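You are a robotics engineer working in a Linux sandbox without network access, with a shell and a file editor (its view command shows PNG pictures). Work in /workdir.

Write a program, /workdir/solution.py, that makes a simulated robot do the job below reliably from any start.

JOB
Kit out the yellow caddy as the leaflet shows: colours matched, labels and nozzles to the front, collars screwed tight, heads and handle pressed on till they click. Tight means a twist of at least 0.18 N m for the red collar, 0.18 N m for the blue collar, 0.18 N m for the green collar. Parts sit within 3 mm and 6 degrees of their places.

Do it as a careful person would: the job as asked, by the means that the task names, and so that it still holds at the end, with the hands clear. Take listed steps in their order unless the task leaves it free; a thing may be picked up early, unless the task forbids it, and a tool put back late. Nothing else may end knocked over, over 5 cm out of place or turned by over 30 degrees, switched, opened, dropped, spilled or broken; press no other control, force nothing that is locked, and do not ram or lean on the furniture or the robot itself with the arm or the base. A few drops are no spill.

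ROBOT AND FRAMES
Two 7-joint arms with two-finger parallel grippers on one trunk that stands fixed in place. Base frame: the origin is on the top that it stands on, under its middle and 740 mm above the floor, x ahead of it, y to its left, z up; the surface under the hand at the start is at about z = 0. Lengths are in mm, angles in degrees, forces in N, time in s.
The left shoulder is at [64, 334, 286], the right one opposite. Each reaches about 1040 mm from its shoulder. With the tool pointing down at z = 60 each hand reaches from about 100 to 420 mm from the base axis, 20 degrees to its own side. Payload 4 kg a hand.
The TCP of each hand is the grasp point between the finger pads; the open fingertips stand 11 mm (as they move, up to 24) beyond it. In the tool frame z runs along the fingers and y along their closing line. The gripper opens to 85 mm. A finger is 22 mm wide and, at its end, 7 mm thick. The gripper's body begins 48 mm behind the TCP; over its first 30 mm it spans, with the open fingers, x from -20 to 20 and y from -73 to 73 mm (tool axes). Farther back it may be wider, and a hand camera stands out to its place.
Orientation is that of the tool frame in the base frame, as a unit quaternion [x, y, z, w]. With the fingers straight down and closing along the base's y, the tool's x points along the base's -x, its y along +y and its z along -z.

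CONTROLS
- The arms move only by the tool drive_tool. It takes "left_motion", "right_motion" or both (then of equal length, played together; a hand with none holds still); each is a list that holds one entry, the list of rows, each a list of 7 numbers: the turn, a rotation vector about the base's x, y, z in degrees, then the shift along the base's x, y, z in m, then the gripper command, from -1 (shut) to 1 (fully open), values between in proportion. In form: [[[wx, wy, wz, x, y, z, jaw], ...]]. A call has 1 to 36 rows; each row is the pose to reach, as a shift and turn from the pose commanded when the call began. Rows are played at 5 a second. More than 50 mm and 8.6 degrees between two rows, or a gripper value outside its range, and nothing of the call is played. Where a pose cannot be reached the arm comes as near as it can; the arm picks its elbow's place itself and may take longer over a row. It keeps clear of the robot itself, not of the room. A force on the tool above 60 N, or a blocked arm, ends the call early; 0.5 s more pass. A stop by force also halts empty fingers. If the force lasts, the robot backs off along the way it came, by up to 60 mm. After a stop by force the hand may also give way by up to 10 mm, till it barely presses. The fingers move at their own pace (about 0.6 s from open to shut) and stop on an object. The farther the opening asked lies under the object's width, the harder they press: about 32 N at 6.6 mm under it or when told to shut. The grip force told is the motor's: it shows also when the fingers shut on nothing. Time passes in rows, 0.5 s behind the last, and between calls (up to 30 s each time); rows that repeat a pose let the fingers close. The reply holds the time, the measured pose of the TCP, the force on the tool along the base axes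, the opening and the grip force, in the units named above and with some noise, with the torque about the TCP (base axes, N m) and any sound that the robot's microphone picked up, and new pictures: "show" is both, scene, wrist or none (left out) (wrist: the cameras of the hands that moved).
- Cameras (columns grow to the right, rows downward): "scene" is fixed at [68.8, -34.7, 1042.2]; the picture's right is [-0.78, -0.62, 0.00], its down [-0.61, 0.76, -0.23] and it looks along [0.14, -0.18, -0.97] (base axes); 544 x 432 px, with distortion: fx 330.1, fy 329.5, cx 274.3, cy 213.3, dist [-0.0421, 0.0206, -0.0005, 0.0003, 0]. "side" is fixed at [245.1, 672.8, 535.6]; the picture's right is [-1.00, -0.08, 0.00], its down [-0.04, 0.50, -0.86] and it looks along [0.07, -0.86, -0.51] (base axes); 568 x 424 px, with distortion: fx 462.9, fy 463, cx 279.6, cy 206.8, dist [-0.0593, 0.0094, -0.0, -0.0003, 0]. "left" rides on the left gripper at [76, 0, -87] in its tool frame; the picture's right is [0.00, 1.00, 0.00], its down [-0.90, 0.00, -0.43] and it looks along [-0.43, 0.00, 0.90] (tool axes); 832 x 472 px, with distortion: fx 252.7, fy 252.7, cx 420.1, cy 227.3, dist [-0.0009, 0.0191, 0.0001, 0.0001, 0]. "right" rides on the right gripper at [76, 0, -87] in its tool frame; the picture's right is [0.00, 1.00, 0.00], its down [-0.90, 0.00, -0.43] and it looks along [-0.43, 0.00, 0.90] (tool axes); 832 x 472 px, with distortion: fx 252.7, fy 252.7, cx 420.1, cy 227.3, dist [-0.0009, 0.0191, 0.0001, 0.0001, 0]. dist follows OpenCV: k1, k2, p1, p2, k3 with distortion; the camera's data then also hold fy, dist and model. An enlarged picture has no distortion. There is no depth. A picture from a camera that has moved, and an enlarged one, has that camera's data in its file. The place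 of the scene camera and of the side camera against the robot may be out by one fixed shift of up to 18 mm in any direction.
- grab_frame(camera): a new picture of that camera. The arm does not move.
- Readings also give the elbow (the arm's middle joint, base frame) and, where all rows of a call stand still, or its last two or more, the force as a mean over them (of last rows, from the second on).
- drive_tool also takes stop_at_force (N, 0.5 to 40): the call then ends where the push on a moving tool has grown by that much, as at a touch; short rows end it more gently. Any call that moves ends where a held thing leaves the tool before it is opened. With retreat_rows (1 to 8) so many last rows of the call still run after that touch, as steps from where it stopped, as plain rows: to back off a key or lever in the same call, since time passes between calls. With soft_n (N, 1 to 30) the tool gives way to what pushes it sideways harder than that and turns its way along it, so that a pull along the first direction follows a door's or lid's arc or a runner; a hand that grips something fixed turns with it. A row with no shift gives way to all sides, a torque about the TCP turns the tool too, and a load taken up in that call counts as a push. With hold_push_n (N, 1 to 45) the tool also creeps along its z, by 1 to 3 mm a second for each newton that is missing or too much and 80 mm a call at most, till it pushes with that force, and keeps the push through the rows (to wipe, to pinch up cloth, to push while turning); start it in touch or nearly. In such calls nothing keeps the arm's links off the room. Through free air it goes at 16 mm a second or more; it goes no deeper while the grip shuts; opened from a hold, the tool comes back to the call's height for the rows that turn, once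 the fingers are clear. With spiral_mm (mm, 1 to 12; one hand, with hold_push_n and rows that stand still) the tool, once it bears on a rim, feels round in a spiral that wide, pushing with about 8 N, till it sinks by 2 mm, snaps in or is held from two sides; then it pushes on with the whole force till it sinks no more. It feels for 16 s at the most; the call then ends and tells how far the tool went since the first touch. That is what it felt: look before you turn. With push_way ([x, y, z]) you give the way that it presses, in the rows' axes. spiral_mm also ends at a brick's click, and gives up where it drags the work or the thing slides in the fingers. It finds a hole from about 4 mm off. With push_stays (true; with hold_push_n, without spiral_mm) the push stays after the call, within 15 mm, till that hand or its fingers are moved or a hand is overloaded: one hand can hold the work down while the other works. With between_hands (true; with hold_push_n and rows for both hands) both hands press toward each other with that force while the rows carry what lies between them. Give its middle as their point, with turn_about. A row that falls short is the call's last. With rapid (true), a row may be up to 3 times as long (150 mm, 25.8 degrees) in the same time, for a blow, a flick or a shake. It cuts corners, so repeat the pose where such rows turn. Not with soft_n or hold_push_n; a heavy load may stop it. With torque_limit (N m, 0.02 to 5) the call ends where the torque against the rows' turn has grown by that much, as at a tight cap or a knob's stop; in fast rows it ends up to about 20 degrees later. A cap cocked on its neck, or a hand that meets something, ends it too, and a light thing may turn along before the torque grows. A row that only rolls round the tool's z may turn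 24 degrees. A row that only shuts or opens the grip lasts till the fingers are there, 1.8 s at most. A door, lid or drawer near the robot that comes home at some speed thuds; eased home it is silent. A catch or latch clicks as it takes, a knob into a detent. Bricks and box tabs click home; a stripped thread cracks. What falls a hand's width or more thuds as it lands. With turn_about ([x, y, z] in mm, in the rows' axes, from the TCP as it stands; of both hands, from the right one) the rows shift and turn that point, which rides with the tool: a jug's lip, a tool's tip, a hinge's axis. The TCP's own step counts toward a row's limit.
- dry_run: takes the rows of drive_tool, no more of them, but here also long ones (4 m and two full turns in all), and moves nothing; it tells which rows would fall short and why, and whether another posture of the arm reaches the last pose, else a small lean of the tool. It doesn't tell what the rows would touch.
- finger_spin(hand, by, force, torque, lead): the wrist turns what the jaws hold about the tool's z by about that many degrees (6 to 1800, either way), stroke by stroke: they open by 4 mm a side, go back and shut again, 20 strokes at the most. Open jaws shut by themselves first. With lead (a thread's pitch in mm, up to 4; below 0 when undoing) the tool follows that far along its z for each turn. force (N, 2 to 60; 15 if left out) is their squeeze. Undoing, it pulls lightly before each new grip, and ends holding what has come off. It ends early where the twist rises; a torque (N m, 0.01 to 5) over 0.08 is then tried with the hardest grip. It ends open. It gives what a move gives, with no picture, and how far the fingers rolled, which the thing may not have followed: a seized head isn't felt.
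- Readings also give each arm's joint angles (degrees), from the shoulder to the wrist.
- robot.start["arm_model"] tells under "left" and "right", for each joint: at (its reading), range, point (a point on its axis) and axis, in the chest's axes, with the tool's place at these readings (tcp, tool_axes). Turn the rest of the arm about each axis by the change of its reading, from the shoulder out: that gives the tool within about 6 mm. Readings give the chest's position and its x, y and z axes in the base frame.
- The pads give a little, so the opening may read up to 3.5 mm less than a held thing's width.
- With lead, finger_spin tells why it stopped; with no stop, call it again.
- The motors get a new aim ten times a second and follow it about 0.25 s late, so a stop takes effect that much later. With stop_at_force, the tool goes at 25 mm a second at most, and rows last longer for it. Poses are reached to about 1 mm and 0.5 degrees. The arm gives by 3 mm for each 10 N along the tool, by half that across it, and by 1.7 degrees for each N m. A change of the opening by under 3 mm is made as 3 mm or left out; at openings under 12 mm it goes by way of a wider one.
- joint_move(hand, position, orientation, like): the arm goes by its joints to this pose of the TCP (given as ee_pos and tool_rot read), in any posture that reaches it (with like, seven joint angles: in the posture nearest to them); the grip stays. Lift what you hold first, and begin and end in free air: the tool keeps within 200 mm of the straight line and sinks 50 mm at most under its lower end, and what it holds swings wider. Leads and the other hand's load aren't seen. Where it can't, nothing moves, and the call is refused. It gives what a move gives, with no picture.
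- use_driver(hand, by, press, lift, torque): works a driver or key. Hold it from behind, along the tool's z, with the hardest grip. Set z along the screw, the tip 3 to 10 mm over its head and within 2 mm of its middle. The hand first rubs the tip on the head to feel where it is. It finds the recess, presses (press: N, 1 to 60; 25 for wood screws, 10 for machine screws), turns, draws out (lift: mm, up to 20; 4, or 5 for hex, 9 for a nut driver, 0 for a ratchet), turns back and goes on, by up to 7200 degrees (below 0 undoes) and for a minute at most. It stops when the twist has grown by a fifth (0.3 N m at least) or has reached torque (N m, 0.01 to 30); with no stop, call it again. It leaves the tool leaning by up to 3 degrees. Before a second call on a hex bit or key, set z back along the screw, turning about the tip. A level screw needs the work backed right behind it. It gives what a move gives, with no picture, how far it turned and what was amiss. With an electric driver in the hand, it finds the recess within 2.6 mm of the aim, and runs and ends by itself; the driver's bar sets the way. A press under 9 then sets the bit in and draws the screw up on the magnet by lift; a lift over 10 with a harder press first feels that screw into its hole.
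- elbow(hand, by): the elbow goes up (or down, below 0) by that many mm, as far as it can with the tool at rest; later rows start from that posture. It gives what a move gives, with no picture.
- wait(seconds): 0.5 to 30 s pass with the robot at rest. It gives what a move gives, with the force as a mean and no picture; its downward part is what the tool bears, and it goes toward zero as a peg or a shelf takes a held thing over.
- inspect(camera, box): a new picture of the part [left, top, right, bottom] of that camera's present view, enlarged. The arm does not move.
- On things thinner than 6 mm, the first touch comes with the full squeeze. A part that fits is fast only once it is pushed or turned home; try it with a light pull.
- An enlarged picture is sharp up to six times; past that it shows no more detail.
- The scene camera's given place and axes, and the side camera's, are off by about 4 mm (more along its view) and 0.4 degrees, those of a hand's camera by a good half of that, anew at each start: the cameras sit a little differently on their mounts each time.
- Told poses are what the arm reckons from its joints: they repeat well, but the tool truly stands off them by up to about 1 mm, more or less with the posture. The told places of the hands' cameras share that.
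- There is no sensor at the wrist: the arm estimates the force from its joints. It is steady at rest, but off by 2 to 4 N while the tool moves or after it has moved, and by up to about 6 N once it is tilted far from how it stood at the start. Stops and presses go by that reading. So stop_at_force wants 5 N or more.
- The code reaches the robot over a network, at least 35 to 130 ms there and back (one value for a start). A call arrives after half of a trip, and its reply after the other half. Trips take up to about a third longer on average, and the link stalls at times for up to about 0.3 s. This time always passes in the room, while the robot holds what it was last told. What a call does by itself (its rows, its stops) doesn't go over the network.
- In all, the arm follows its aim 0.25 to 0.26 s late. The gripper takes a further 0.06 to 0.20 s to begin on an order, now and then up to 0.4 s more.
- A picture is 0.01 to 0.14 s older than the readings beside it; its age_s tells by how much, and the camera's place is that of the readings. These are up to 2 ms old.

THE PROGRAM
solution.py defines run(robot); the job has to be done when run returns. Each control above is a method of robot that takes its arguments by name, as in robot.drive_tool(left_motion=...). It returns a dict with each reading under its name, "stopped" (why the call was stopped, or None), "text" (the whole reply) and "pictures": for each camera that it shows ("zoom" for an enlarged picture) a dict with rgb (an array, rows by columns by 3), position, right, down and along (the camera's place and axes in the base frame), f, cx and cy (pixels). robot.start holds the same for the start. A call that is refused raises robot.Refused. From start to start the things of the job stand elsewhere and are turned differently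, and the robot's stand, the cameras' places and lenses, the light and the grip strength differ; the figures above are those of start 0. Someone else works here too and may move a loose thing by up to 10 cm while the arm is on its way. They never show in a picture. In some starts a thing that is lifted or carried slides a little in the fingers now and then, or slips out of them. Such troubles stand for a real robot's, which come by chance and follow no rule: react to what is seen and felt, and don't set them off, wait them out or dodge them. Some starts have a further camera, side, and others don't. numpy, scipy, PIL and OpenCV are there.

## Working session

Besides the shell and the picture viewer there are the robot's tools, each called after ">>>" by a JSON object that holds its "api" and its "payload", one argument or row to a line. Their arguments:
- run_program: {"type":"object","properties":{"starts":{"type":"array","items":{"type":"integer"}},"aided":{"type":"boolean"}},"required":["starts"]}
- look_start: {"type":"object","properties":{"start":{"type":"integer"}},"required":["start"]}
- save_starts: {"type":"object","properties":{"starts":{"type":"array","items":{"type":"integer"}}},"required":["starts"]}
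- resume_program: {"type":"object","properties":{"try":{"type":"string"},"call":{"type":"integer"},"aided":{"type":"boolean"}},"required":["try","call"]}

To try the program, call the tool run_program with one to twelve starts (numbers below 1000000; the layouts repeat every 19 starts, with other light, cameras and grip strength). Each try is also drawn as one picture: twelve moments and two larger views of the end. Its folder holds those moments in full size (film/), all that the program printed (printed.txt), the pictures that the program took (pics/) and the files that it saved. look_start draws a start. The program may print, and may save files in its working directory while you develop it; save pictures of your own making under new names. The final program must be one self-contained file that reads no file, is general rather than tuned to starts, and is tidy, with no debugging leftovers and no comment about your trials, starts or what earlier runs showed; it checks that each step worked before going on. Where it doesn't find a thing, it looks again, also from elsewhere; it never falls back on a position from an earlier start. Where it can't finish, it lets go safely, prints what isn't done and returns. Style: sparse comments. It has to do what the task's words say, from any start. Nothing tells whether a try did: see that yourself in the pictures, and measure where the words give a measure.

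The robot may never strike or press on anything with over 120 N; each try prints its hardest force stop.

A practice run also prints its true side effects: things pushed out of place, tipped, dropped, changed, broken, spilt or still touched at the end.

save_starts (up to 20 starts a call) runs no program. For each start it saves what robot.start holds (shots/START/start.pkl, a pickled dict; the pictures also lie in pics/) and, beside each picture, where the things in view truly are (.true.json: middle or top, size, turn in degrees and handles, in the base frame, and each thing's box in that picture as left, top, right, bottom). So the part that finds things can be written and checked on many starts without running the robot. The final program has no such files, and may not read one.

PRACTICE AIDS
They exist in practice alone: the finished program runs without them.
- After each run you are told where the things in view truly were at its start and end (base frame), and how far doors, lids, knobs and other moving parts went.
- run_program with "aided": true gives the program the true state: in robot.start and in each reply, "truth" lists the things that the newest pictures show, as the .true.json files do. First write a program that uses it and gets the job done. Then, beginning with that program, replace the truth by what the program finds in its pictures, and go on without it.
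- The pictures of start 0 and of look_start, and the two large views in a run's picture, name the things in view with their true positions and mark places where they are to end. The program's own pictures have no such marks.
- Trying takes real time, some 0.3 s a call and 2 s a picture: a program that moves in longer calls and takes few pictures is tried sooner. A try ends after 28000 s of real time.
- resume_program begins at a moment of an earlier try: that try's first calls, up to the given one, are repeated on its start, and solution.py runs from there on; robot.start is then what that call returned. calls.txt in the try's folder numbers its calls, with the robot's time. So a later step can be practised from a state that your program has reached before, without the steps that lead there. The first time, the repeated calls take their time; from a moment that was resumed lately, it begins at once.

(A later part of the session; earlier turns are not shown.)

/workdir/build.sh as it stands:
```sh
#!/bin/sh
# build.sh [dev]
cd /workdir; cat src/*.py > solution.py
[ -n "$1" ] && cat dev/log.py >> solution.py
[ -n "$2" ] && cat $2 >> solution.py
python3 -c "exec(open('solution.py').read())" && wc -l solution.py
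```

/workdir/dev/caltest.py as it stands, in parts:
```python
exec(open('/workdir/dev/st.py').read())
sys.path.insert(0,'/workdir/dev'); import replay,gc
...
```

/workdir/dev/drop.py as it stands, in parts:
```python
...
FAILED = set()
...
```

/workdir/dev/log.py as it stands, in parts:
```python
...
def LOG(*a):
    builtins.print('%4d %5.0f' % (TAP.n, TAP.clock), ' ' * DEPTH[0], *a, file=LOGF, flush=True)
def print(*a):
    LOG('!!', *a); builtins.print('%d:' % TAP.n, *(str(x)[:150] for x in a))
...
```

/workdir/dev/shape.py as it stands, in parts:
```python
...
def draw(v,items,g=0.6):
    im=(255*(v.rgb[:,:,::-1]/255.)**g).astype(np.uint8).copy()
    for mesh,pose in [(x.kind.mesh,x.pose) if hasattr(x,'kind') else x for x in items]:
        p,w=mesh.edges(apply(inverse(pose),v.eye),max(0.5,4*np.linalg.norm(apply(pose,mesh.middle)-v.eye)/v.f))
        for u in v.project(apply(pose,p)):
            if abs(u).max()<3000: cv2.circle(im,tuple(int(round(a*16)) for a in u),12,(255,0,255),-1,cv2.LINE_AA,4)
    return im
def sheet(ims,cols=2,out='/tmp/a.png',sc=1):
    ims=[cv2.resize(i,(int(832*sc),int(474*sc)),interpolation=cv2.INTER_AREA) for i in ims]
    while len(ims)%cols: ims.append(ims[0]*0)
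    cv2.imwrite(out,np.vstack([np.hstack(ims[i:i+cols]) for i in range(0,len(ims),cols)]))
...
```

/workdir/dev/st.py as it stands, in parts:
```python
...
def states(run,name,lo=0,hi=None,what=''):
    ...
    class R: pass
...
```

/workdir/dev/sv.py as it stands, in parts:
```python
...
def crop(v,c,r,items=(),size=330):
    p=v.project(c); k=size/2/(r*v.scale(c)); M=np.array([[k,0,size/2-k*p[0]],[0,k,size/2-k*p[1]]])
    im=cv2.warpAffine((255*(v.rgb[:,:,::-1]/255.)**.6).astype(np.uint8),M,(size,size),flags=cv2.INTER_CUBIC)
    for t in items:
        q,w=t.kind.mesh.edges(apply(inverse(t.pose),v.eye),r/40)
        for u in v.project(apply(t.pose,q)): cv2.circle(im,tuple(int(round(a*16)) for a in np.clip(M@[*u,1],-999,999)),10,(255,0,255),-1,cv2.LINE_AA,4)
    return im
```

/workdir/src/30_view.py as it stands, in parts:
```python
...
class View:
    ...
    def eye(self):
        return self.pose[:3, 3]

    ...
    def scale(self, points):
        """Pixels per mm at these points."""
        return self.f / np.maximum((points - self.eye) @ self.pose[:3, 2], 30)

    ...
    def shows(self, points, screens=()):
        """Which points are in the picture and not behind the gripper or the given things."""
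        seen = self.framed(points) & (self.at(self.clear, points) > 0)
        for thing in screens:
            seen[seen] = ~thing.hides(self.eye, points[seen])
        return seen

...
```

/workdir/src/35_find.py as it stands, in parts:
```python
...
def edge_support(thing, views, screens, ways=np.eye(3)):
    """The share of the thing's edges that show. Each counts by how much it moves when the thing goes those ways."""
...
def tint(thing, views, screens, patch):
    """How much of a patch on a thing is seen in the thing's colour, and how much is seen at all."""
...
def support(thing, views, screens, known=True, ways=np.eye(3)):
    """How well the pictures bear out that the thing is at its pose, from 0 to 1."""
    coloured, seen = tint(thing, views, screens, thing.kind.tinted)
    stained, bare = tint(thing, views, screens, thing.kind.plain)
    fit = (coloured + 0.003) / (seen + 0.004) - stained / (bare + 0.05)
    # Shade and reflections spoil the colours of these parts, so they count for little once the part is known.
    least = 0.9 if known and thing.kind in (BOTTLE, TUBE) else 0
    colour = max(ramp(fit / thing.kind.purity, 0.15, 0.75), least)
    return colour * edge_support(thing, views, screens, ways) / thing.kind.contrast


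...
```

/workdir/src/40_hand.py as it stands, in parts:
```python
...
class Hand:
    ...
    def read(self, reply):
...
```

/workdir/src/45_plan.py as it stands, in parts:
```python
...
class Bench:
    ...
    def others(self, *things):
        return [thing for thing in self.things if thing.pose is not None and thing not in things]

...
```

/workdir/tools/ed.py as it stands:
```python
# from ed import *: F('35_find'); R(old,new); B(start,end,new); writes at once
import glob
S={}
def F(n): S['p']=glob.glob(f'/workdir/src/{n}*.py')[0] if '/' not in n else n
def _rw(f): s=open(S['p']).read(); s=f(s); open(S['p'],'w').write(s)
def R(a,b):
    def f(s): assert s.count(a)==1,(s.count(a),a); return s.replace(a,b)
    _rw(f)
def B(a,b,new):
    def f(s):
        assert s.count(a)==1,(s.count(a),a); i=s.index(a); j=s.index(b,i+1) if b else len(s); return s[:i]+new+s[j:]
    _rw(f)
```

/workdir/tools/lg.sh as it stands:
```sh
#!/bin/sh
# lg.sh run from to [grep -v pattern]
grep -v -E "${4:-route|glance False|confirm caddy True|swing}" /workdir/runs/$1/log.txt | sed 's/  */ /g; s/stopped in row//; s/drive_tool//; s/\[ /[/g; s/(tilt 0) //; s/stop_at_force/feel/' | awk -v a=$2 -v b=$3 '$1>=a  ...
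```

>>> {"api": "run_program", "payload": {
  "starts": [45,46,47,48,50,51],
  "aided": true
}}

```text
start 45: the program crashed; ended at 1402 s after 1081 calls; force stops 0; side effects: none; picture: runs/021_start45/film.png
truly, at the start (base frame, mm): cleaning caddy middle [227.0, 53.0, 29.0], turned -86.0 degrees; red-banded sprayer bottle middle [363.0, 159.0, 70.0], turned -84.0 degrees; dip tube middle [331.0, -172.0, 88.0], turned -83.0 degrees; blue-banded sprayer bottle middle [224.0, 284.0, 70.0], turned -19.0 degrees; dip tube middle [339.0, -235.0, 88.0], turned -83.0 degrees; green-banded sprayer bottle middle [45.0, 178.0, 70.0], turned 111.0 degrees; dip tube middle [347.0, -299.0, 88.0], turned -83.0 degrees; scrubbing brush middle [404.0, 441.0, 59.0], turned -125.0 degrees; pumice block middle [171.0, 417.0, 38.0], turned 151.0 degrees; red collar middle [192.0, -254.0, 19.0], turned -83.0 degrees; red trigger head middle [272.0, -308.0, 46.0], turned -83.0 degrees; blue collar middle [200.0, -317.0, 19.0], turned -83.0 degrees; blue trigger head middle [256.0, -181.0, 46.0], turned -83.0 degrees; green collar middle [184.0, -190.0, 19.0], turned -83.0 degrees; green trigger head middle [264.0, -245.0, 46.0], turned -83.0 degrees; caddy handle middle [405.0, -257.0, 125.0], turned -83.0 degrees
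truly, at the end (base frame, mm): cleaning caddy middle [227.0, 53.0, 29.0], turned -87.0 degrees; red-banded sprayer bottle middle [185.0, 143.0, 82.0], turned -87.0 degrees; dip tube middle [184.0, 142.0, 103.0], turned -42.0 degrees; blue-banded sprayer bottle middle [190.0, 50.0, 82.0], turned -87.0 degrees; dip tube middle [195.0, -41.0, 103.0], turned -30.0 degrees; green-banded sprayer bottle middle [194.0, -42.0, 82.0], turned -87.0 degrees; dip tube middle [190.0, 50.0, 103.0], turned -17.0 degrees; scrubbing brush middle [264.0, 148.0, 71.0], turned -2.0 degrees; pumice block middle [273.0, -36.0, 50.0], turned 93.0 degrees; red collar middle [185.0, 143.0, 146.0], turned -144.0 degrees; red trigger head middle [175.0, 142.0, 169.0], turned -87.0 degrees; blue collar middle [190.0, 50.0, 146.0], turned -89.0 degrees; blue trigger head middle [180.0, 50.0, 169.0], turned -87.0 degrees; green collar middle [194.0, -42.0, 146.0], turned -56.0 degrees; green trigger head middle [185.0, -41.0, 170.0], turned -86.0 degrees; caddy handle middle [405.0, -258.0, 125.0], turned -83.0 degrees
450: Setback: DROP brush at (258 150 344|-147 8)
566: Setback: the handle could not be taken
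657: Setback: the handle could not be taken
738: Setback: the handle could not be taken
822: Setback: the handle could not be taken
906: Setback: the handle could not be taken
987: Setback: the handle could not be taken
1062: Setback: the handle could not be taken
1062: FAILED handle
Traceback (most recent call last):
  File "solution.py", line 1842, in run
    try: _run(TAP)
         ~~~~^^^^^
  File "solution.py", line 1747, in run
    job.attempt(job.work)
    ~~~~~~~~~~~^^^^^^^^^^
  File "solution.py", line 1285, in attempt
    action(*arguments)
    ~~~~~~^^^^^^^^^^^^
  File "solution.py", line 1738, in work
    self.attempt(self.review, things)
    ~~~~~~~~~~~~^^^^^^^^^^^^^^^^^^^^^
  File "solution.py", line 1285, in attempt
    action(*arguments)
    ~~~~~~^^^^^^^^^^^^
  File "solution.py", line 1689, in review
    if self.inspect(thing, views):
       ~~~~~~~~~~~~^^^^^^^^^^^^^^
  File "solution.py", line 1822, in new
    try: r = old(self, *a, **k)
             ~~~^^^^^^^^^^^^^^^
  File "solution.py", line 1637, in inspect
    yaw = heading((inverse(goal) @ thing.pose)[:, 0])
                   ~~~~~~~~~~~~~~^~~~~~~~~~~~
ValueError: matmul: Input operand 1 does not have enough dimensions (has 0, gufunc core with signature (n?,k),(k,m?)->(n?,m?) requires 1)

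start 46: the program crashed; ended at 323 s after 183 calls; force stops 0; side effects: none; picture: runs/021_start46/film.png
truly, at the start (base frame, mm): cleaning caddy middle [335.0, 8.0, 29.0], turned 177.0 degrees; red-banded sprayer bottle middle [301.0, 282.0, 70.0], turned 42.0 degrees; dip tube middle [373.0, -218.0, 88.0], turned -96.0 degrees; blue-banded sprayer bottle middle [392.0, 320.0, 70.0], turned 168.0 degrees; dip tube middle [367.0, -281.0, 88.0], turned -96.0 degrees; green-banded sprayer bottle middle [200.0, 294.0, 70.0], turned 114.0 degrees; dip tube middle [361.0, -345.0, 88.0], turned -96.0 degrees; scrubbing brush middle [112.0, 102.0, 59.0], turned 155.0 degrees; pumice block middle [247.0, 178.0, 38.0], turned 18.0 degrees; red collar middle [219.0, -267.0, 19.0], turned -96.0 degrees; red trigger head middle [285.0, -338.0, 46.0], turned -95.0 degrees; blue collar middle [213.0, -331.0, 19.0], turned -96.0 degrees; blue trigger head middle [298.0, -210.0, 46.0], turned -95.0 degrees; green collar middle [226.0, -203.0, 19.0], turned -96.0 degrees; green trigger head middle [291.0, -274.0, 46.0], turned -96.0 degrees; caddy handle middle [427.0, -317.0, 125.0], turned -96.0 degrees
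truly, at the end (base frame, mm): cleaning caddy middle [335.0, 8.0, 29.0], turned 177.0 degrees; red-banded sprayer bottle middle [429.0, 40.0, 82.0], turned 177.0 degrees; dip tube middle [373.0, -218.0, 88.0], turned -96.0 degrees; blue-banded sprayer bottle middle [337.0, 45.0, 82.0], turned 177.0 degrees; dip tube middle [367.0, -281.0, 88.0], turned -96.0 degrees; green-banded sprayer bottle middle [165.0, 290.0, 27.0], turned 19.0 degrees; dip tube middle [361.0, -345.0, 88.0], turned -96.0 degrees; scrubbing brush middle [112.0, 102.0, 59.0], turned 155.0 degrees; pumice block middle [247.0, 177.0, 38.0], turned 20.0 degrees; red collar middle [219.0, -267.0, 19.0], turned -96.0 degrees; red trigger head middle [285.0, -338.0, 46.0], turned -95.0 degrees; blue collar middle [213.0, -331.0, 19.0], turned -96.0 degrees; blue trigger head middle [298.0, -210.0, 46.0], turned -95.0 degrees; green collar middle [226.0, -203.0, 19.0], turned -96.0 degrees; green trigger head middle [291.0, -274.0, 46.0], turned -96.0 degrees; caddy handle middle [427.0, -317.0, 125.0], turned -96.0 degrees
86: Setback: DROP green bottle at (236 150 281|59 0)
123: Setback: there is no room to take the green bottle
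123: Setback: there is no room to take the green bottle
147: Setback: there is no room to take the green bottle
147: Setback: there is no room to take the green bottle
176: Setback: there is no room to take the green bottle
176: Setback: there is no room to take the green bottle
176: FAILED green bottle
Traceback (most recent call last):
  File "solution.py", line 1842, in run
    try: _run(TAP)
         ~~~~^^^^^
  File "solution.py", line 1747, in run
    job.attempt(job.work)
    ~~~~~~~~~~~^^^^^^^^^^
  File "solution.py", line 1285, in attempt
    action(*arguments)
    ~~~~~~^^^^^^^^^^^^
  File "solution.py", line 1738, in work
    self.attempt(self.review, things)
    ~~~~~~~~~~~~^^^^^^^^^^^^^^^^^^^^^
  File "solution.py", line 1285, in attempt
    action(*arguments)
    ~~~~~~^^^^^^^^^^^^
  File "solution.py", line 1689, in review
    if self.inspect(thing, views):
       ~~~~~~~~~~~~^^^^^^^^^^^^^^
  File "solution.py", line 1822, in new
    try: r = old(self, *a, **k)
             ~~~^^^^^^^^^^^^^^^
  File "solution.py", line 1637, in inspect
    yaw = heading((inverse(goal) @ thing.pose)[:, 0])
                   ~~~~~~~~~~~~~~^~~~~~~~~~~~
ValueError: matmul: Input operand 1 does not have enough dimensions (has 0, gufunc core with signature (n?,k),(k,m?)->(n?,m?) requires 1)

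start 47: the program crashed; ended at 424 s after 298 calls; force stops 0; side effects: none; picture: runs/021_start47/film.png
truly, at the start (base frame, mm): cleaning caddy middle [305.0, 120.0, 29.0], turned -90.0 degrees; red-banded sprayer bottle middle [175.0, 319.0, 70.0], turned -30.0 degrees; dip tube middle [294.0, -67.0, 88.0], turned -92.0 degrees; blue-banded sprayer bottle middle [396.0, 333.0, 70.0], turned 135.0 degrees; dip tube middle [292.0, -131.0, 88.0], turned -92.0 degrees; green-banded sprayer bottle middle [303.0, 426.0, 70.0], turned 149.0 degrees; dip tube middle [290.0, -195.0, 88.0], turned -92.0 degrees; scrubbing brush middle [438.0, 497.0, 59.0], turned -73.0 degrees; pumice block middle [421.0, 227.0, 38.0], turned -87.0 degrees; red collar middle [144.0, -126.0, 19.0], turned -92.0 degrees; red trigger head middle [215.0, -193.0, 46.0], turned -92.0 degrees; blue collar middle [127.0, -192.0, 19.0], turned 70.0 degrees; blue trigger head middle [219.0, -65.0, 46.0], turned -92.0 degrees; green collar middle [146.0, -62.0, 19.0], turned -92.0 degrees; green trigger head middle [217.0, -128.0, 46.0], turned -92.0 degrees; caddy handle middle [354.0, -163.0, 125.0], turned -92.0 degrees
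truly, at the end (base frame, mm): cleaning caddy middle [305.0, 120.0, 29.0], turned -90.0 degrees; red-banded sprayer bottle middle [267.0, 211.0, 82.0], turned -90.0 degrees; dip tube middle [167.0, 151.0, 9.0], turned 170.0 degrees; blue-banded sprayer bottle middle [268.0, 121.0, 82.0], turned -90.0 degrees; dip tube middle [232.0, -46.0, 17.0], turned 85.0 degrees; green-banded sprayer bottle middle [268.0, 29.0, 82.0], turned -90.0 degrees; dip tube middle [268.0, 121.0, 103.0], turned -62.0 degrees; scrubbing brush middle [438.0, 497.0, 59.0], turned -73.0 degrees; pumice block middle [421.0, 227.0, 38.0], turned -87.0 degrees; red collar middle [144.0, -126.0, 19.0], turned -92.0 degrees; red trigger head middle [215.0, -193.0, 46.0], turned -92.0 degrees; blue collar middle [127.0, -192.0, 19.0], turned 70.0 degrees; blue trigger head middle [219.0, -65.0, 46.0], turned -92.0 degrees; green collar middle [145.0, -65.0, 19.0], turned -93.0 degrees; green trigger head middle [217.0, -129.0, 46.0], turned -92.0 degrees; caddy handle middle [354.0, -163.0, 125.0], turned -92.0 degrees
133: Setback: DROP green dip tube at (265 32 342|-180 0)
145: Setback: DROP red dip tube at (279 22 368|-128 0)
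148: Setback: it found no way there; nothing moved
Traceback (most recent call last):
  File "solution.py", line 1842, in run
    try: _run(TAP)
         ~~~~^^^^^
  File "solution.py", line 1747, in run
    job.attempt(job.work)
    ~~~~~~~~~~~^^^^^^^^^^
  File "solution.py", line 1285, in attempt
    action(*arguments)
    ~~~~~~^^^^^^^^^^^^
  File "solution.py", line 1737, in work
    if self.step(things) and kinds[0] in (BOTTLE, HEAD, HANDLE):
       ~~~~~~~~~^^^^^^^^
  File "solution.py", line 1875, in step
    _step(s, [t for t in things if t not in FAILED])
    ~~~~~^^^^^^^^^^^^^^^^^^^^^^^^^^^^^^^^^^^^^^^^^^^
  File "solution.py", line 1723, in step
    if not self.attempt(self.install, thing):
           ~~~~~~~~~~~~^^^^^^^^^^^^^^^^^^^^^
  File "solution.py", line 1285, in attempt
    action(*arguments)
    ~~~~~~^^^^^^^^^^^^
  File "solution.py", line 1822, in new
    try: r = old(self, *a, **k)
             ~~~^^^^^^^^^^^^^^^
  File "solution.py", line 1669, in install
    hand, stop = (None, None) if self.in_order(thing) else self.take(thing, True)
                                                           ~~~~~~~~~^^^^^^^^^^^^^
  File "solution.py", line 1825, in new
    LOG(name, say(self, r, *a), *(['sup %.2f' % max(LAST[n:])] if LAST[n:] and name not in ('take', 'install', 'survey') else []),
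              ~~~^^^^^^^^^^^^^
  File "solution.py", line 1833, in <lambda>
    trace(Job, 'take', lambda s, r, t, *a: f'{t.name} w {r[0].width} q {r[0].joints}')
                                                         ^^^^^^^^^^
AttributeError: 'NoneType' object has no attribute 'width'

start 48: the program ran to its end; ended at 1446 s after 789 calls; force stops 0; side effects: none; picture: runs/021_start48/film.png
truly, at the start (base frame, mm): cleaning caddy middle [321.0, 29.0, 29.0], turned -92.0 degrees; red-banded sprayer bottle middle [321.0, 232.0, 70.0], turned 59.0 degrees; dip tube middle [364.0, -234.0, 88.0], turned -106.0 degrees; blue-banded sprayer bottle middle [415.0, 219.0, 70.0], turned -178.0 degrees; dip tube middle [346.0, -295.0, 88.0], turned -106.0 degrees; green-banded sprayer bottle middle [211.0, 248.0, 70.0], turned 110.0 degrees; dip tube middle [328.0, -357.0, 88.0], turned -106.0 degrees; scrubbing brush middle [406.0, 446.0, 59.0], turned 33.0 degrees; pumice block middle [148.0, 59.0, 38.0], turned -9.0 degrees; red collar middle [204.0, -254.0, 19.0], turned -106.0 degrees; red trigger head middle [256.0, -336.0, 46.0], turned -106.0 degrees; blue collar middle [186.0, -316.0, 19.0], turned -106.0 degrees; blue trigger head middle [291.0, -213.0, 46.0], turned -106.0 degrees; green collar middle [221.0, -193.0, 19.0], turned -106.0 degrees; green trigger head middle [273.0, -274.0, 46.0], turned -106.0 degrees; caddy handle middle [398.0, -341.0, 125.0], turned -106.0 degrees
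truly, at the end (base frame, mm): cleaning caddy middle [322.0, 29.0, 29.0], turned -92.0 degrees; red-banded sprayer bottle middle [286.0, 121.0, 82.0], turned -92.0 degrees; dip tube middle [286.0, 122.0, 103.0], turned -54.0 degrees; blue-banded sprayer bottle middle [284.0, 30.0, 82.0], turned -92.0 degrees; dip tube middle [284.0, 30.0, 103.0], turned -53.0 degrees; green-banded sprayer bottle middle [280.0, -62.0, 82.0], turned -94.0 degrees; dip tube middle [281.0, -62.0, 103.0], turned -35.0 degrees; scrubbing brush middle [366.0, 119.0, 71.0], turned -65.0 degrees; pumice block middle [359.0, -64.0, 50.0], turned 87.0 degrees; red collar middle [286.0, 121.0, 146.0], turned -72.0 degrees; red trigger head middle [276.0, 122.0, 170.0], turned -92.0 degrees; blue collar middle [284.0, 30.0, 146.0], turned -32.0 degrees; blue trigger head middle [274.0, 30.0, 169.0], turned -91.0 degrees; green collar middle [280.0, -62.0, 146.0], turned -99.0 degrees; green trigger head middle [270.0, -61.0, 170.0], turned -93.0 degrees; caddy handle middle [363.0, 27.0, 129.0], turned -92.0 degrees
355: Setback: DROP blue head at (295 -126 266|-11 5)
371: Setback: DROP green head at (284 -118 258|-6 7)
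465: Setback: the left hand fell short
600: Setback: DROP pumice block at (255 -4 308|-51 5)
789: The caddy is kitted out.

start 50: the program crashed; ended at 2114 s after 1208 calls; force stops 0; side effects: none; picture: runs/021_start50/film.png
truly, at the start (base frame, mm): cleaning caddy middle [293.0, 158.0, 29.0], turned -86.0 degrees; red-banded sprayer bottle middle [119.0, 435.0, 70.0], turned -73.0 degrees; dip tube middle [311.0, -97.0, 88.0], turned -104.0 degrees; blue-banded sprayer bottle middle [82.0, 202.0, 70.0], turned -176.0 degrees; dip tube middle [296.0, -159.0, 88.0], turned -104.0 degrees; green-banded sprayer bottle middle [303.0, 361.0, 70.0], turned 116.0 degrees; dip tube middle [280.0, -221.0, 88.0], turned -104.0 degrees; scrubbing brush middle [419.0, 280.0, 59.0], turned -65.0 degrees; pumice block middle [389.0, 417.0, 38.0], turned -54.0 degrees; red collar middle [152.0, -123.0, 19.0], turned -104.0 degrees; red trigger head middle [207.0, -203.0, 46.0], turned -104.0 degrees; blue collar middle [137.0, -185.0, 19.0], turned -104.0 degrees; blue trigger head middle [238.0, -79.0, 46.0], turned -104.0 degrees; green collar middle [168.0, -61.0, 19.0], turned -104.0 degrees; green trigger head middle [222.0, -141.0, 46.0], turned -104.0 degrees; caddy handle middle [350.0, -203.0, 125.0], turned -104.0 degrees
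truly, at the end (base frame, mm): cleaning caddy middle [293.0, 158.0, 29.0], turned -86.0 degrees; red-banded sprayer bottle middle [249.0, 248.0, 82.0], turned -86.0 degrees; dip tube middle [254.0, 156.0, 103.0], turned -83.0 degrees; blue-banded sprayer bottle middle [255.0, 156.0, 82.0], turned -86.0 degrees; dip tube middle [261.0, 65.0, 103.0], turned -4.0 degrees; green-banded sprayer bottle middle [261.0, 64.0, 82.0], turned -88.0 degrees; dip tube middle [302.0, 117.0, 21.0], turned 22.0 degrees; scrubbing brush middle [419.0, 280.0, 59.0], turned -65.0 degrees; pumice block middle [389.0, 417.0, 38.0], turned -54.0 degrees; red collar middle [249.0, 248.0, 147.0], turned 11.0 degrees; red trigger head middle [239.0, 246.0, 171.0], turned -86.0 degrees; blue collar middle [255.0, 156.0, 146.0], turned -73.0 degrees; blue trigger head middle [420.0, -41.0, 12.0], turned 108.0 degrees; green collar middle [261.0, 64.0, 146.0], turned -4.0 degrees; green trigger head middle [244.0, -161.0, 20.0], turned 68.0 degrees; caddy handle middle [349.0, -203.0, 125.0], turned -104.0 degrees
184: Setback: DROP green dip tube at (266 63 362|33 0)
197: Setback: DROP red dip tube at (309 36 354|-12 0)
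357: Setback: it found no way there; nothing moved
359: Setback: the right hand fell short (stopped in row 7 (right hand): the arm was blocked (upper arm on something outside); the commanded pose is now the
471: Setback: the right hand fell short (stopped in row 6 (right hand): the arm was blocked (upper arm on something outside); the commanded pose is now the
589: Setback: the green dip tube could not be taken
636: Setback: the green dip tube could not be taken
746: Setback: DROP red collar at (245 244 241|-87 0)
941: Setback: DROP blue head at (249 -1 244|-8 2)
953: Setback: DROP green head at (265 60 253|4 0)
1037: Setback: there is no room to take the green head
1088: Setback: there is no room to take the green head
1113: Setback: there is no room to take the green head
1133: Setback: there is no room to take the green head
1176: Setback: there is no room to take the green head
1198: Setback: there is no room to take the green head
1198: FAILED blue head
1198: FAILED green head
Traceback (most recent call last):
  File "solution.py", line 1842, in run
    try: _run(TAP)
         ~~~~^^^^^
  File "solution.py", line 1747, in run
    job.attempt(job.work)
    ~~~~~~~~~~~^^^^^^^^^^
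  File "solution.py", line 1285, in attempt
    action(*arguments)
    ~~~~~~^^^^^^^^^^^^
  File "solution.py", line 1738, in work
    self.attempt(self.review, things)
    ~~~~~~~~~~~~^^^^^^^^^^^^^^^^^^^^^
  File "solution.py", line 1285, in attempt
    action(*arguments)
    ~~~~~~^^^^^^^^^^^^
  File "solution.py", line 1689, in review
    if self.inspect(thing, views):
       ~~~~~~~~~~~~^^^^^^^^^^^^^^
  File "solution.py", line 1822, in new
    try: r = old(self, *a, **k)
             ~~~^^^^^^^^^^^^^^^
  File "solution.py", line 1637, in inspect
    yaw = heading((inverse(goal) @ thing.pose)[:, 0])
                   ~~~~~~~~~~~~~~^~~~~~~~~~~~
ValueError: matmul: Input operand 1 does not have enough dimensions (has 0, gufunc core with signature (n?,k),(k,m?)->(n?,m?) requires 1)

start 51: the program crashed; ended at 847 s after 575 calls; force stops 0; side effects: none; picture: runs/021_start51/film.png
truly, at the start (base frame, mm): cleaning caddy middle [251.0, 11.0, 29.0], turned -90.0 degrees; red-banded sprayer bottle middle [134.0, 195.0, 70.0], turned -94.0 degrees; dip tube middle [363.0, -222.0, 88.0], turned -105.0 degrees; blue-banded sprayer bottle middle [456.0, 294.0, 70.0], turned 85.0 degrees; dip tube middle [346.0, -283.0, 88.0], turned -105.0 degrees; green-banded sprayer bottle middle [402.0, 10.0, 70.0], turned 147.0 degrees; dip tube middle [329.0, -345.0, 88.0], turned -105.0 degrees; scrubbing brush middle [222.0, 233.0, 59.0], turned 52.0 degrees; pumice block middle [223.0, 323.0, 38.0], turned -179.0 degrees; red collar middle [203.0, -244.0, 19.0], turned -105.0 degrees; red trigger head middle [256.0, -325.0, 46.0], turned -105.0 degrees; blue collar middle [179.0, -323.0, 19.0], turned -110.0 degrees; blue trigger head middle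 [290.0, -201.0, 46.0], turned -105.0 degrees; green collar middle [220.0, -182.0, 19.0], turned -105.0 degrees; green trigger head middle [273.0, -263.0, 46.0], turned -105.0 degrees; caddy handle middle [399.0, -329.0, 125.0], turned -105.0 degrees
truly, at the end (base frame, mm): cleaning caddy middle [251.0, 11.0, 29.0], turned -90.0 degrees; red-banded sprayer bottle middle [169.0, 228.0, 27.0], turned 38.0 degrees; dip tube middle [363.0, -222.0, 88.0], turned -105.0 degrees; blue-banded sprayer bottle middle [213.0, 10.0, 82.0], turned -90.0 degrees; dip tube middle [346.0, -283.0, 88.0], turned -105.0 degrees; green-banded sprayer bottle middle [213.0, -82.0, 82.0], turned -89.0 degrees; dip tube middle [329.0, -345.0, 88.0], turned -105.0 degrees; scrubbing brush middle [225.0, 237.0, 59.0], turned 50.0 degrees; pumice block middle [223.0, 323.0, 38.0], turned -179.0 degrees; red collar middle [203.0, -244.0, 19.0], turned -105.0 degrees; red trigger head middle [256.0, -325.0, 46.0], turned -105.0 degrees; blue collar middle [179.0, -323.0, 19.0], turned -110.0 degrees; blue trigger head middle [290.0, -201.0, 46.0], turned -105.0 degrees; green collar middle [220.0, -182.0, 19.0], turned -105.0 degrees; green trigger head middle [273.0, -263.0, 46.0], turned -105.0 degrees; caddy handle middle [399.0, -329.0, 125.0], turned -105.0 degrees
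76: Setback: DROP red bottle at (197 122 285|-1 8)
96: Setback: DROP blue bottle at (241 42 289|-68 0)
126: Setback: the red bottle slipped out
188: Setback: the blue bottle is no longer where it was
197: Setback: there is no room to take the red bottle
535: Setback: the red bottle is no longer where it was
547: Setback: there is no room to take the red bottle
566: Setback: there is no room to take the red bottle
566: Setback: there is no room to take the red bottle
566: FAILED red bottle
Traceback (most recent call last):
  File "solution.py", line 1842, in run
    try: _run(TAP)
         ~~~~^^^^^
  File "solution.py", line 1747, in run
    job.attempt(job.work)
    ~~~~~~~~~~~^^^^^^^^^^
  File "solution.py", line 1285, in attempt
    action(*arguments)
    ~~~~~~^^^^^^^^^^^^
  File "solution.py", line 1738, in work
    self.attempt(self.review, things)
    ~~~~~~~~~~~~^^^^^^^^^^^^^^^^^^^^^
  File "solution.py", line 1285, in attempt
    action(*arguments)
    ~~~~~~^^^^^^^^^^^^
  File "solution.py", line 1689, in review
    if self.inspect(thing, views):
       ~~~~~~~~~~~~^^^^^^^^^^^^^^
  File "solution.py", line 1822, in new
    try: r = old(self, *a, **k)
             ~~~^^^^^^^^^^^^^^^
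  File "solution.py", line 1637, in inspect
    yaw = heading((inverse(goal) @ thing.pose)[:, 0])
                   ~~~~~~~~~~~~~~^~~~~~~~~~~~
ValueError: matmul: Input operand 1 does not have enough dimensions (has 0, gufunc core with signature (n?,k),(k,m?)->(n?,m?) requires 1)
```

```bash
cd /workdir; export OMP_NUM_THREADS=1 OPENBLAS_NUM_THREADS=1; PYTHONPATH=tools python3 - <<'E'
from ed import *
F('dev/log.py')
R("f'{t.name} w {r[0].width} q {r[0].joints}')","f'{t.name} w {r[0].width} q {r[0].joints}' if r[0] else 'in order')")
R("LOG(traceback.format_exc()); raise","LOG(traceback.format_exc()); print('CRASH', traceback.format_exc()[-140:])")
F('dev/drop.py')
R("    return True\n","    return not FAILED\n")
E
./build.sh dev; grep -E "spot handle" runs/021_start45/log.txt | head -3 | cut -c1-150; tools/lg.sh 021_start45 478 520 | cut -c1-170 | head; grep -h "confirm handle" runs/01[69]*/log.txt runs/021_start48/log.txt | sed 's/.*sup//' | tr '\n' ' '; cat > /tmp/t.py <<'E'
exec(open('/workdir/dev/st.py').read())
ims=[]
for job,a,n in list(states('021_start45','confirm',478,520,'handle'))[:2]:
    t,vs=a[:2]; ims.append(draw(vs[0],[t])); o=job.bench.others(t); print(n,tint(t,vs,o,t.kind.tinted),edge_support(t,vs,o))
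sheet(ims,2,sc=.7)
E
python3 /tmp/t.py
```

```text
1845 solution.py
  37    33   spot handle True at [ 405.5 -258.   125.2] yaw -83 lean 0.0 ERR [ 0.5 -1.   0.2] 0.1 (tilt 0) sup 0.74
 506   916    spot handle True at [ 405.4 -257.5  125.2] yaw 97 lean 0.0 ERR [0.4 0.5 0.2] -0.2 (tilt 0) sup 0.61
 511   920     spot handle True at [ 405.  -258.1  125.2] yaw -83 lean 0.1 ERR [ 0.  -0.1  0.2] -0.1 (tilt 0) sup 0.46
484 check_hold brush at [263.4 150. 131.8] yaw -132 lean 0.3 ERR [-0.6 -0. -0.2] 0.0 sup 0.66 [0. 0. 0.1 -0. -0. 0.1]
488 .  {'feel': 7} right [275.4, 136.8, 119.5] F [0.3, 0.7, 1.8] w 18.8 [' 10 (right hand): FORCE']
493 inspect brush True at [260.6 150. 70.2] yaw -133 lean 0.3 ERR [-3.4 2. -0.8] 0.0 sup 0.81
493 install ======== brush done=True
493 transfer handle right (406 -258 239|-83 0) w 20/36 c 0
497 confirm handle False at [405.6 -258. 125.2] yaw -83 lean 0.0 ERR [0.6 -0. 0.2] 0.0 sup 0.29
506 spot handle True at [405.4 -257.5 125.2] yaw 97 lean 0.0 ERR [0.4 0.5 0.2] -0.2 sup 0.61
506 transfer handle right (405 -258 239|-83 0) w 20/36 c 0
511 spot handle True at [405. -258.1 125.2] yaw -83 lean 0.1 ERR [0. -0.1 0.2] -0.1 sup 0.46
512 confirm handle False at [405.4 -257.5 125.2] yaw 97 lean 0.0 ERR [0.4 0.5 0.2] -0.2 sup 0.24
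 0.72  0.48  0.51  0.64  0.60  0.68  0.47  0.53  0.66  0.54 497 (np.float64(0.01886248065687141), np.float64(0.0559536010132782)) 0.7789993052990095
512 (np.float64(0.015888069319530317), np.float64(0.05581669988728204)) 0.6619566427542934
```

View /tmp/a.png

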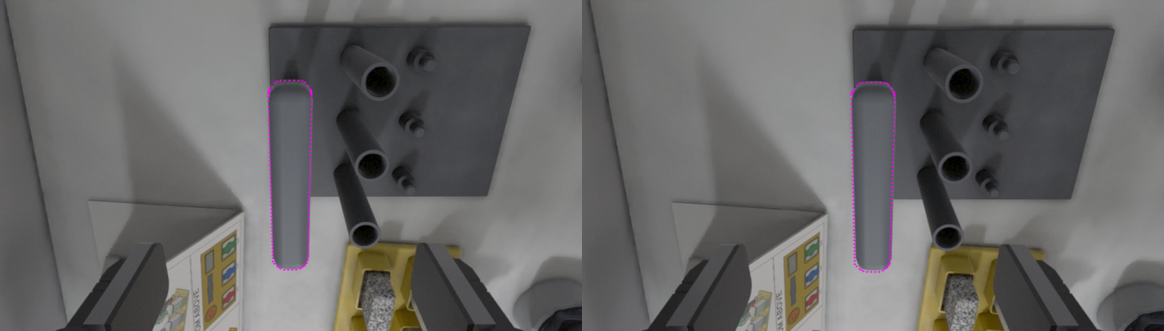

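```bash
cd /workdir; export OMP_NUM_THREADS=1 OPENBLAS_NUM_THREADS=1; sed -i 's/thing.kind in (BOTTLE, TUBE) else 0/thing.kind in (BOTTLE, TUBE, HANDLE) else 0/' src/35_find.py; ./build.sh dev; cat dev/pcase.py; cat > dev/show.py <<'E'
# show.py run:func:n:word[:radius] ...  -> crops of the best view with the estimate drawn
exec(open('/workdir/dev/st.py').read())
ims=[]
for arg in sys.argv[1:]:
    run,f,n,w,*r=arg.split(':'); job,a,n=next(states(run,f,int(n),int(n),w)); t,vs=a[:2]; ok=getattr(job,f)(*a)
    c=t.middle if t.pose is not None else a[2]*[1,1,0]
    if len(r)>1: c=np.array(r[1:],float)
    v=max(vs,key=lambda v:v.shows(c+30*np.r_[np.eye(3),-np.eye(3)],job.bench.others(t)).mean()*v.scale(c)); print(arg,ok,c)
    ims.append(crop(v,c,float(r[0]) if r else 150,[t] if t.pose is not None else [],400))
while len(ims)%3 and len(ims)>3: ims.append(ims[0]*0)
cv2.imwrite('/tmp/a.png',np.vstack([np.hstack(ims[i:i+3]) for i in range(0,len(ims),3)]))
E
S() { tools/lg.sh "$@" "route|glance False|confirm caddy True|swing|elbow" | cut -c1-150; }; S 021_start46 86 123 | grep green; S 021_start47 133 300 | grep -v "False lost" | head -20; S 021_start51 76 197 | grep -v blue
```

```text
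1845 solution.py
exec(open('/workdir/dev/pl.py').read())
def case(s,n,done=(),step=3):
    job,t=world(s,n)
    for p in job.parts:
        if p.name in done: p.pose=job.goal(p)
    h,k,tool,stop=job.bench.transfer(t,job.goal(t),True)
    print([(x.side,job.bench.grasp_costs(x,t,t.pose)[0].min().round(),job.bench.grasp_costs(x,t,job.goal(t))[0].min().round()) for x in job.hands])
    h.held,h.hold,h.width=t,inverse(grasps(t.kind)[0][k]),grasps(t.kind)[1][k]; h.pose=shift(z=MOUTH[t.kind]+20)@tool; h.joints=h.linkage.joints(h.pose[None])[0]
    g=job.goal(t) if stop is None else stop
    c,spin=job.bench.landing(h,g); G=shift(z=MOUTH[t.kind]+28)@g@spin@inverse(h.hold); rc,P=job.bench.route(h,G)
    print(s,n,h.side,POSE(h.pose),POSE(G),rc,h.joints,h.linkage.joints(G[None])[0])
    if P is not None and step:
        J=h.linkage.joints(P); st=h.linkage.strain(J); a=job.bench.awkwardness(h,P)-st
        cr=job.bench.crowding(P,gripper_balls(h.width),40,[t])
        for i in range(0,25,step): print('  ',POSE(P[i]),J[i].round(),'%.0f %.0f %.0f'%(st[i],a[i],cr[i]))
def why(job,h,t,pose,n=6,mx=60):
    local,w,op,base=grasps(t.kind); tools=(likenesses(t.kind,pose)[:,None]@local); idx=np.tile(np.arange(len(local)),len(tools)); tools=tools.reshape(-1,4,4)
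    ok=(lean(-tools[:,:3,2])<mx)&(np.abs(tools[:,2,1])<.36); tools,idx=tools[ok],idx[ok]
    lift=shift(z=max(190-apply(pose,t.kind.hull)[:,2].min(),50))
    st=[h.linkage.strain(h.linkage.joints(p)) for p in (tools,lift@tools,tools@shift(z=-HOVER))]
    aw=[job.bench.awkwardness(h,p)-s for p,s in zip((tools,lift@tools,tools@shift(z=-HOVER)),st)]
    cr=np.array([job.bench.crowding(p[None],gripper_balls(op[i]),7,[t])[0] for p,i in zip(tools,idx)])
    tot=sum(st)+sum(aw)+cr
    for i in np.argsort(tot)[:n]: print(h.side,POSE(tools[i]),w[idx[i]],op[idx[i]],'strain',[round(s[i]) for s in st],'near',[round(s[i]) for s in aw],'crowd',round(cr[i]))
86 !! Setback: DROP green bottle at (236 150 281|59 0)
123 spot green bottle True at [163.5 290.3 27.1] yaw 19 lean 90.0 ERR [-1.5 0.3 0.1] 0.3 (tilt 90) sup 0.75
123 !! Setback: there is no room to take the green bottle
123 !! Setback: there is no room to take the green bottle
133 !! Setback: DROP green dip tube at (265 32 342|-180 0)
133 transfer red dip tube left (292 -131 167|-146 0) w 12/28 c 0
138 confirm red dip tube True at [292.1 -130.6 88.7] yaw 34 lean 0.0 ERR [0.1 0.4 0.7] 0.0 sup 0.66
140 .  {'feel': 12} left [291.8, -130.7, 167.7] F [-0.6, -1.4, -1.1] w 28.5 []
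141 take red dip tube w 11.5 q [58. 35.5 -8.7 84. 6. 60.9 78. ]
144 .  {} left [279.2, 22.3, 368.3] F [-0.3, -1.4, 0.3] w 19.5 ['heard: thud, thud']
145 !! Setback: DROP red dip tube at (279 22 368|-128 0)
145 transfer blue dip tube right (290 -195 167|-30 0) w 12/28 c 0
148 REFUSED joint_move it found no way there; nothing moved
148 !! Setback: it found no way there; nothing moved
157 confirm blue dip tube True at [290.5 -195.5 88.7] yaw -180 lean 0.0 ERR [0.5 -0.5 0.7] 0.0 sup 0.63
159 .  {'feel': 12} right [290.5, -195.4, 167.2] F [1.2, 1.4, -1.5] w 28.0 []
160 take blue dip tube w 12.0 q [18.7 7.2 -12.5 129.2 2.3 43.7 -62.5]
168 check_hold blue dip tube at [267.9 121. 259.1] yaw -90 lean 0.5 ERR [0.9 -0. 0.1] 0.0 sup 0.54 [-0.2 0.1 -0.1 0.1 -0.2 0. ]
169 confirm blue bottle True at [269.5 120. 84.7] yaw -90 lean 0.2 ERR [1.5 -1. 2.7] -0.3 sup 0.75
172 .  {'feel': 7} right [269.8, 119.9, 181.4] F [-1.6, 1.0, -1.0] w 12.0 [' 29 (right hand): FORCE']
177 inspect blue dip tube True at [269.2 120. 102.4] yaw -90 lean 0.1 ERR [1.2 -1. -0.6] 0.0 sup 0.53
177 install ======== blue dip tube done=True
217 spot red dip tube True at [267.4 211.6 119.4] yaw 90 lean 0.1 ERR [-0.6 90.6 16.4] 0.0 sup 0.44
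217 transfer red dip tube left (267 212 198|-15 0) w 12/28 c 0
76 !! Setback: DROP red bottle at (197 122 285|-1 8)
90 .  {'feel': 12} left [455.8, 294.0, 96.3] F [-0.3, -2.7, 0.5] w 70.3 []
95 .  {} left [240.2, 42.0, 289.0] F [-1.4, -1.9, -1.1] w 62.7 ['heard: thud']
107 spot red bottle True at [149.3 217.1 27.1] yaw -147 lean 90.0 ERR [0.3 2.1 0.1] 89.7 (tilt 90) sup 0.69
107 transfer red bottle right (134 241 30|-57 15) w 54.0/70.0 c 24 stop (456 222 27|-30 90) cpu 5
121 confirm red bottle True at [149.4 216.6 26.6] yaw -147 lean 90.1 ERR [0.4 1.6 -0.4] 89.7 (tilt 90) sup 0.81
121 confirm red bottle True at [149.4 216.6 26.6] yaw -147 lean 90.1 ERR [0.4 1.6 -0.4] 89.6 (tilt 90) sup 0.81
123 .  {'feel': 12} right [134.4, 239.8, 30.7] F [0.0, -1.3, 0.6] w 70.0 []
124 take red bottle w 54.0 q [68.3 49.1 -14. 90.8 -0.2 30.8 -133.9] cpu 5
126 .  {} right [133.9, 239.5, 160.7] F [-0.2, -1.7, -0.1] w 0.0 [' 4 (right hand): the held thing left the tool; the commanded pose is now the measur
126 !! Setback: the red bottle slipped out
166 spot caddy False at [251.8 10.4 27.5] yaw -90 lean 0.0 ERR [0.8 -0.6 -1.5] 0.1 sup 0.09
197 spot red bottle True at [168. 229.5 27.1] yaw 38 lean 90.0 ERR [-1. 1.5 0.1] 0.1 (tilt 90) sup 0.72
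197 !! Setback: there is no room to take the red bottle
```

```bash
cd /workdir; ls; wc -l src/*.py dev/*.py tools/*; ls runs | tail -30; cat build.sh
```

```text
build.sh
dev
pics
runs
shots
solution.py
src
start0
tools
   112 src/00_head.py
    93 src/10_mesh.py
   222 src/15_parts.py
    45 src/20_arm.py
   134 src/30_view.py
   233 src/35_find.py
   118 src/40_hand.py
   291 src/45_plan.py
   206 src/50_look.py
   299 src/55_job.py
    18 dev/caltest.py
    35 dev/drop.py
    15 dev/e1.py
    26 dev/e2.py
    14 dev/e3.py
    36 dev/e4.py
    11 dev/e5.py
     9 dev/e6.py
    14 dev/errs.py
    17 dev/f1.py
    21 dev/f2.py
    44 dev/f3.py
    75 dev/fake.py
    13 dev/holdtest.py
    41 dev/kin.py
    29 dev/kin2.py
    24 dev/labels.py
    92 dev/log.py
    24 dev/pcase.py
    14 dev/picktest.py
    27 dev/pl.py
    22 dev/plantest.py
    52 dev/refit.py
    37 dev/replay.py
    23 dev/rv.py
    67 dev/shape.py
    11 dev/show.py
    32 dev/st.py
    19 dev/stats.py
    11 dev/surv.py
    15 dev/sv.py
    15 dev/tru.py
    10 dev/x_lim.py
     2 dev/x_survey.py
    37 dev/xlib.py
    13 tools/calls.py
     4 tools/drops.sh
    13 tools/dump.py
    12 tools/ed.py
     3 tools/lg.sh
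    14 tools/mont.py
    24 tools/odd.py
    11 tools/q.py
     2 tools/surv.sh
    11 tools/tab.py
  2812 total
012_start34
012_start35
013_start3
014_start0
014_start15
014_start3
014_start5
015_start38
015_start41
015_start43
015_start53
016_start38
016_start42
016_start43
016_start53
017_start53
018_start53
019_start39
019_start40
019_start44
019_start46
019_start52
019_start54
020_start52
021_start45
021_start46
021_start47
021_start48
021_start50
021_start51
#!/bin/sh
# build.sh [dev]
cd /workdir; cat src/*.py > solution.py
[ -n "$1" ] && cat dev/log.py >> solution.py
[ -n "$2" ] && cat $2 >> solution.py
python3 -c "exec(open('solution.py').read())" && wc -l solution.py
```

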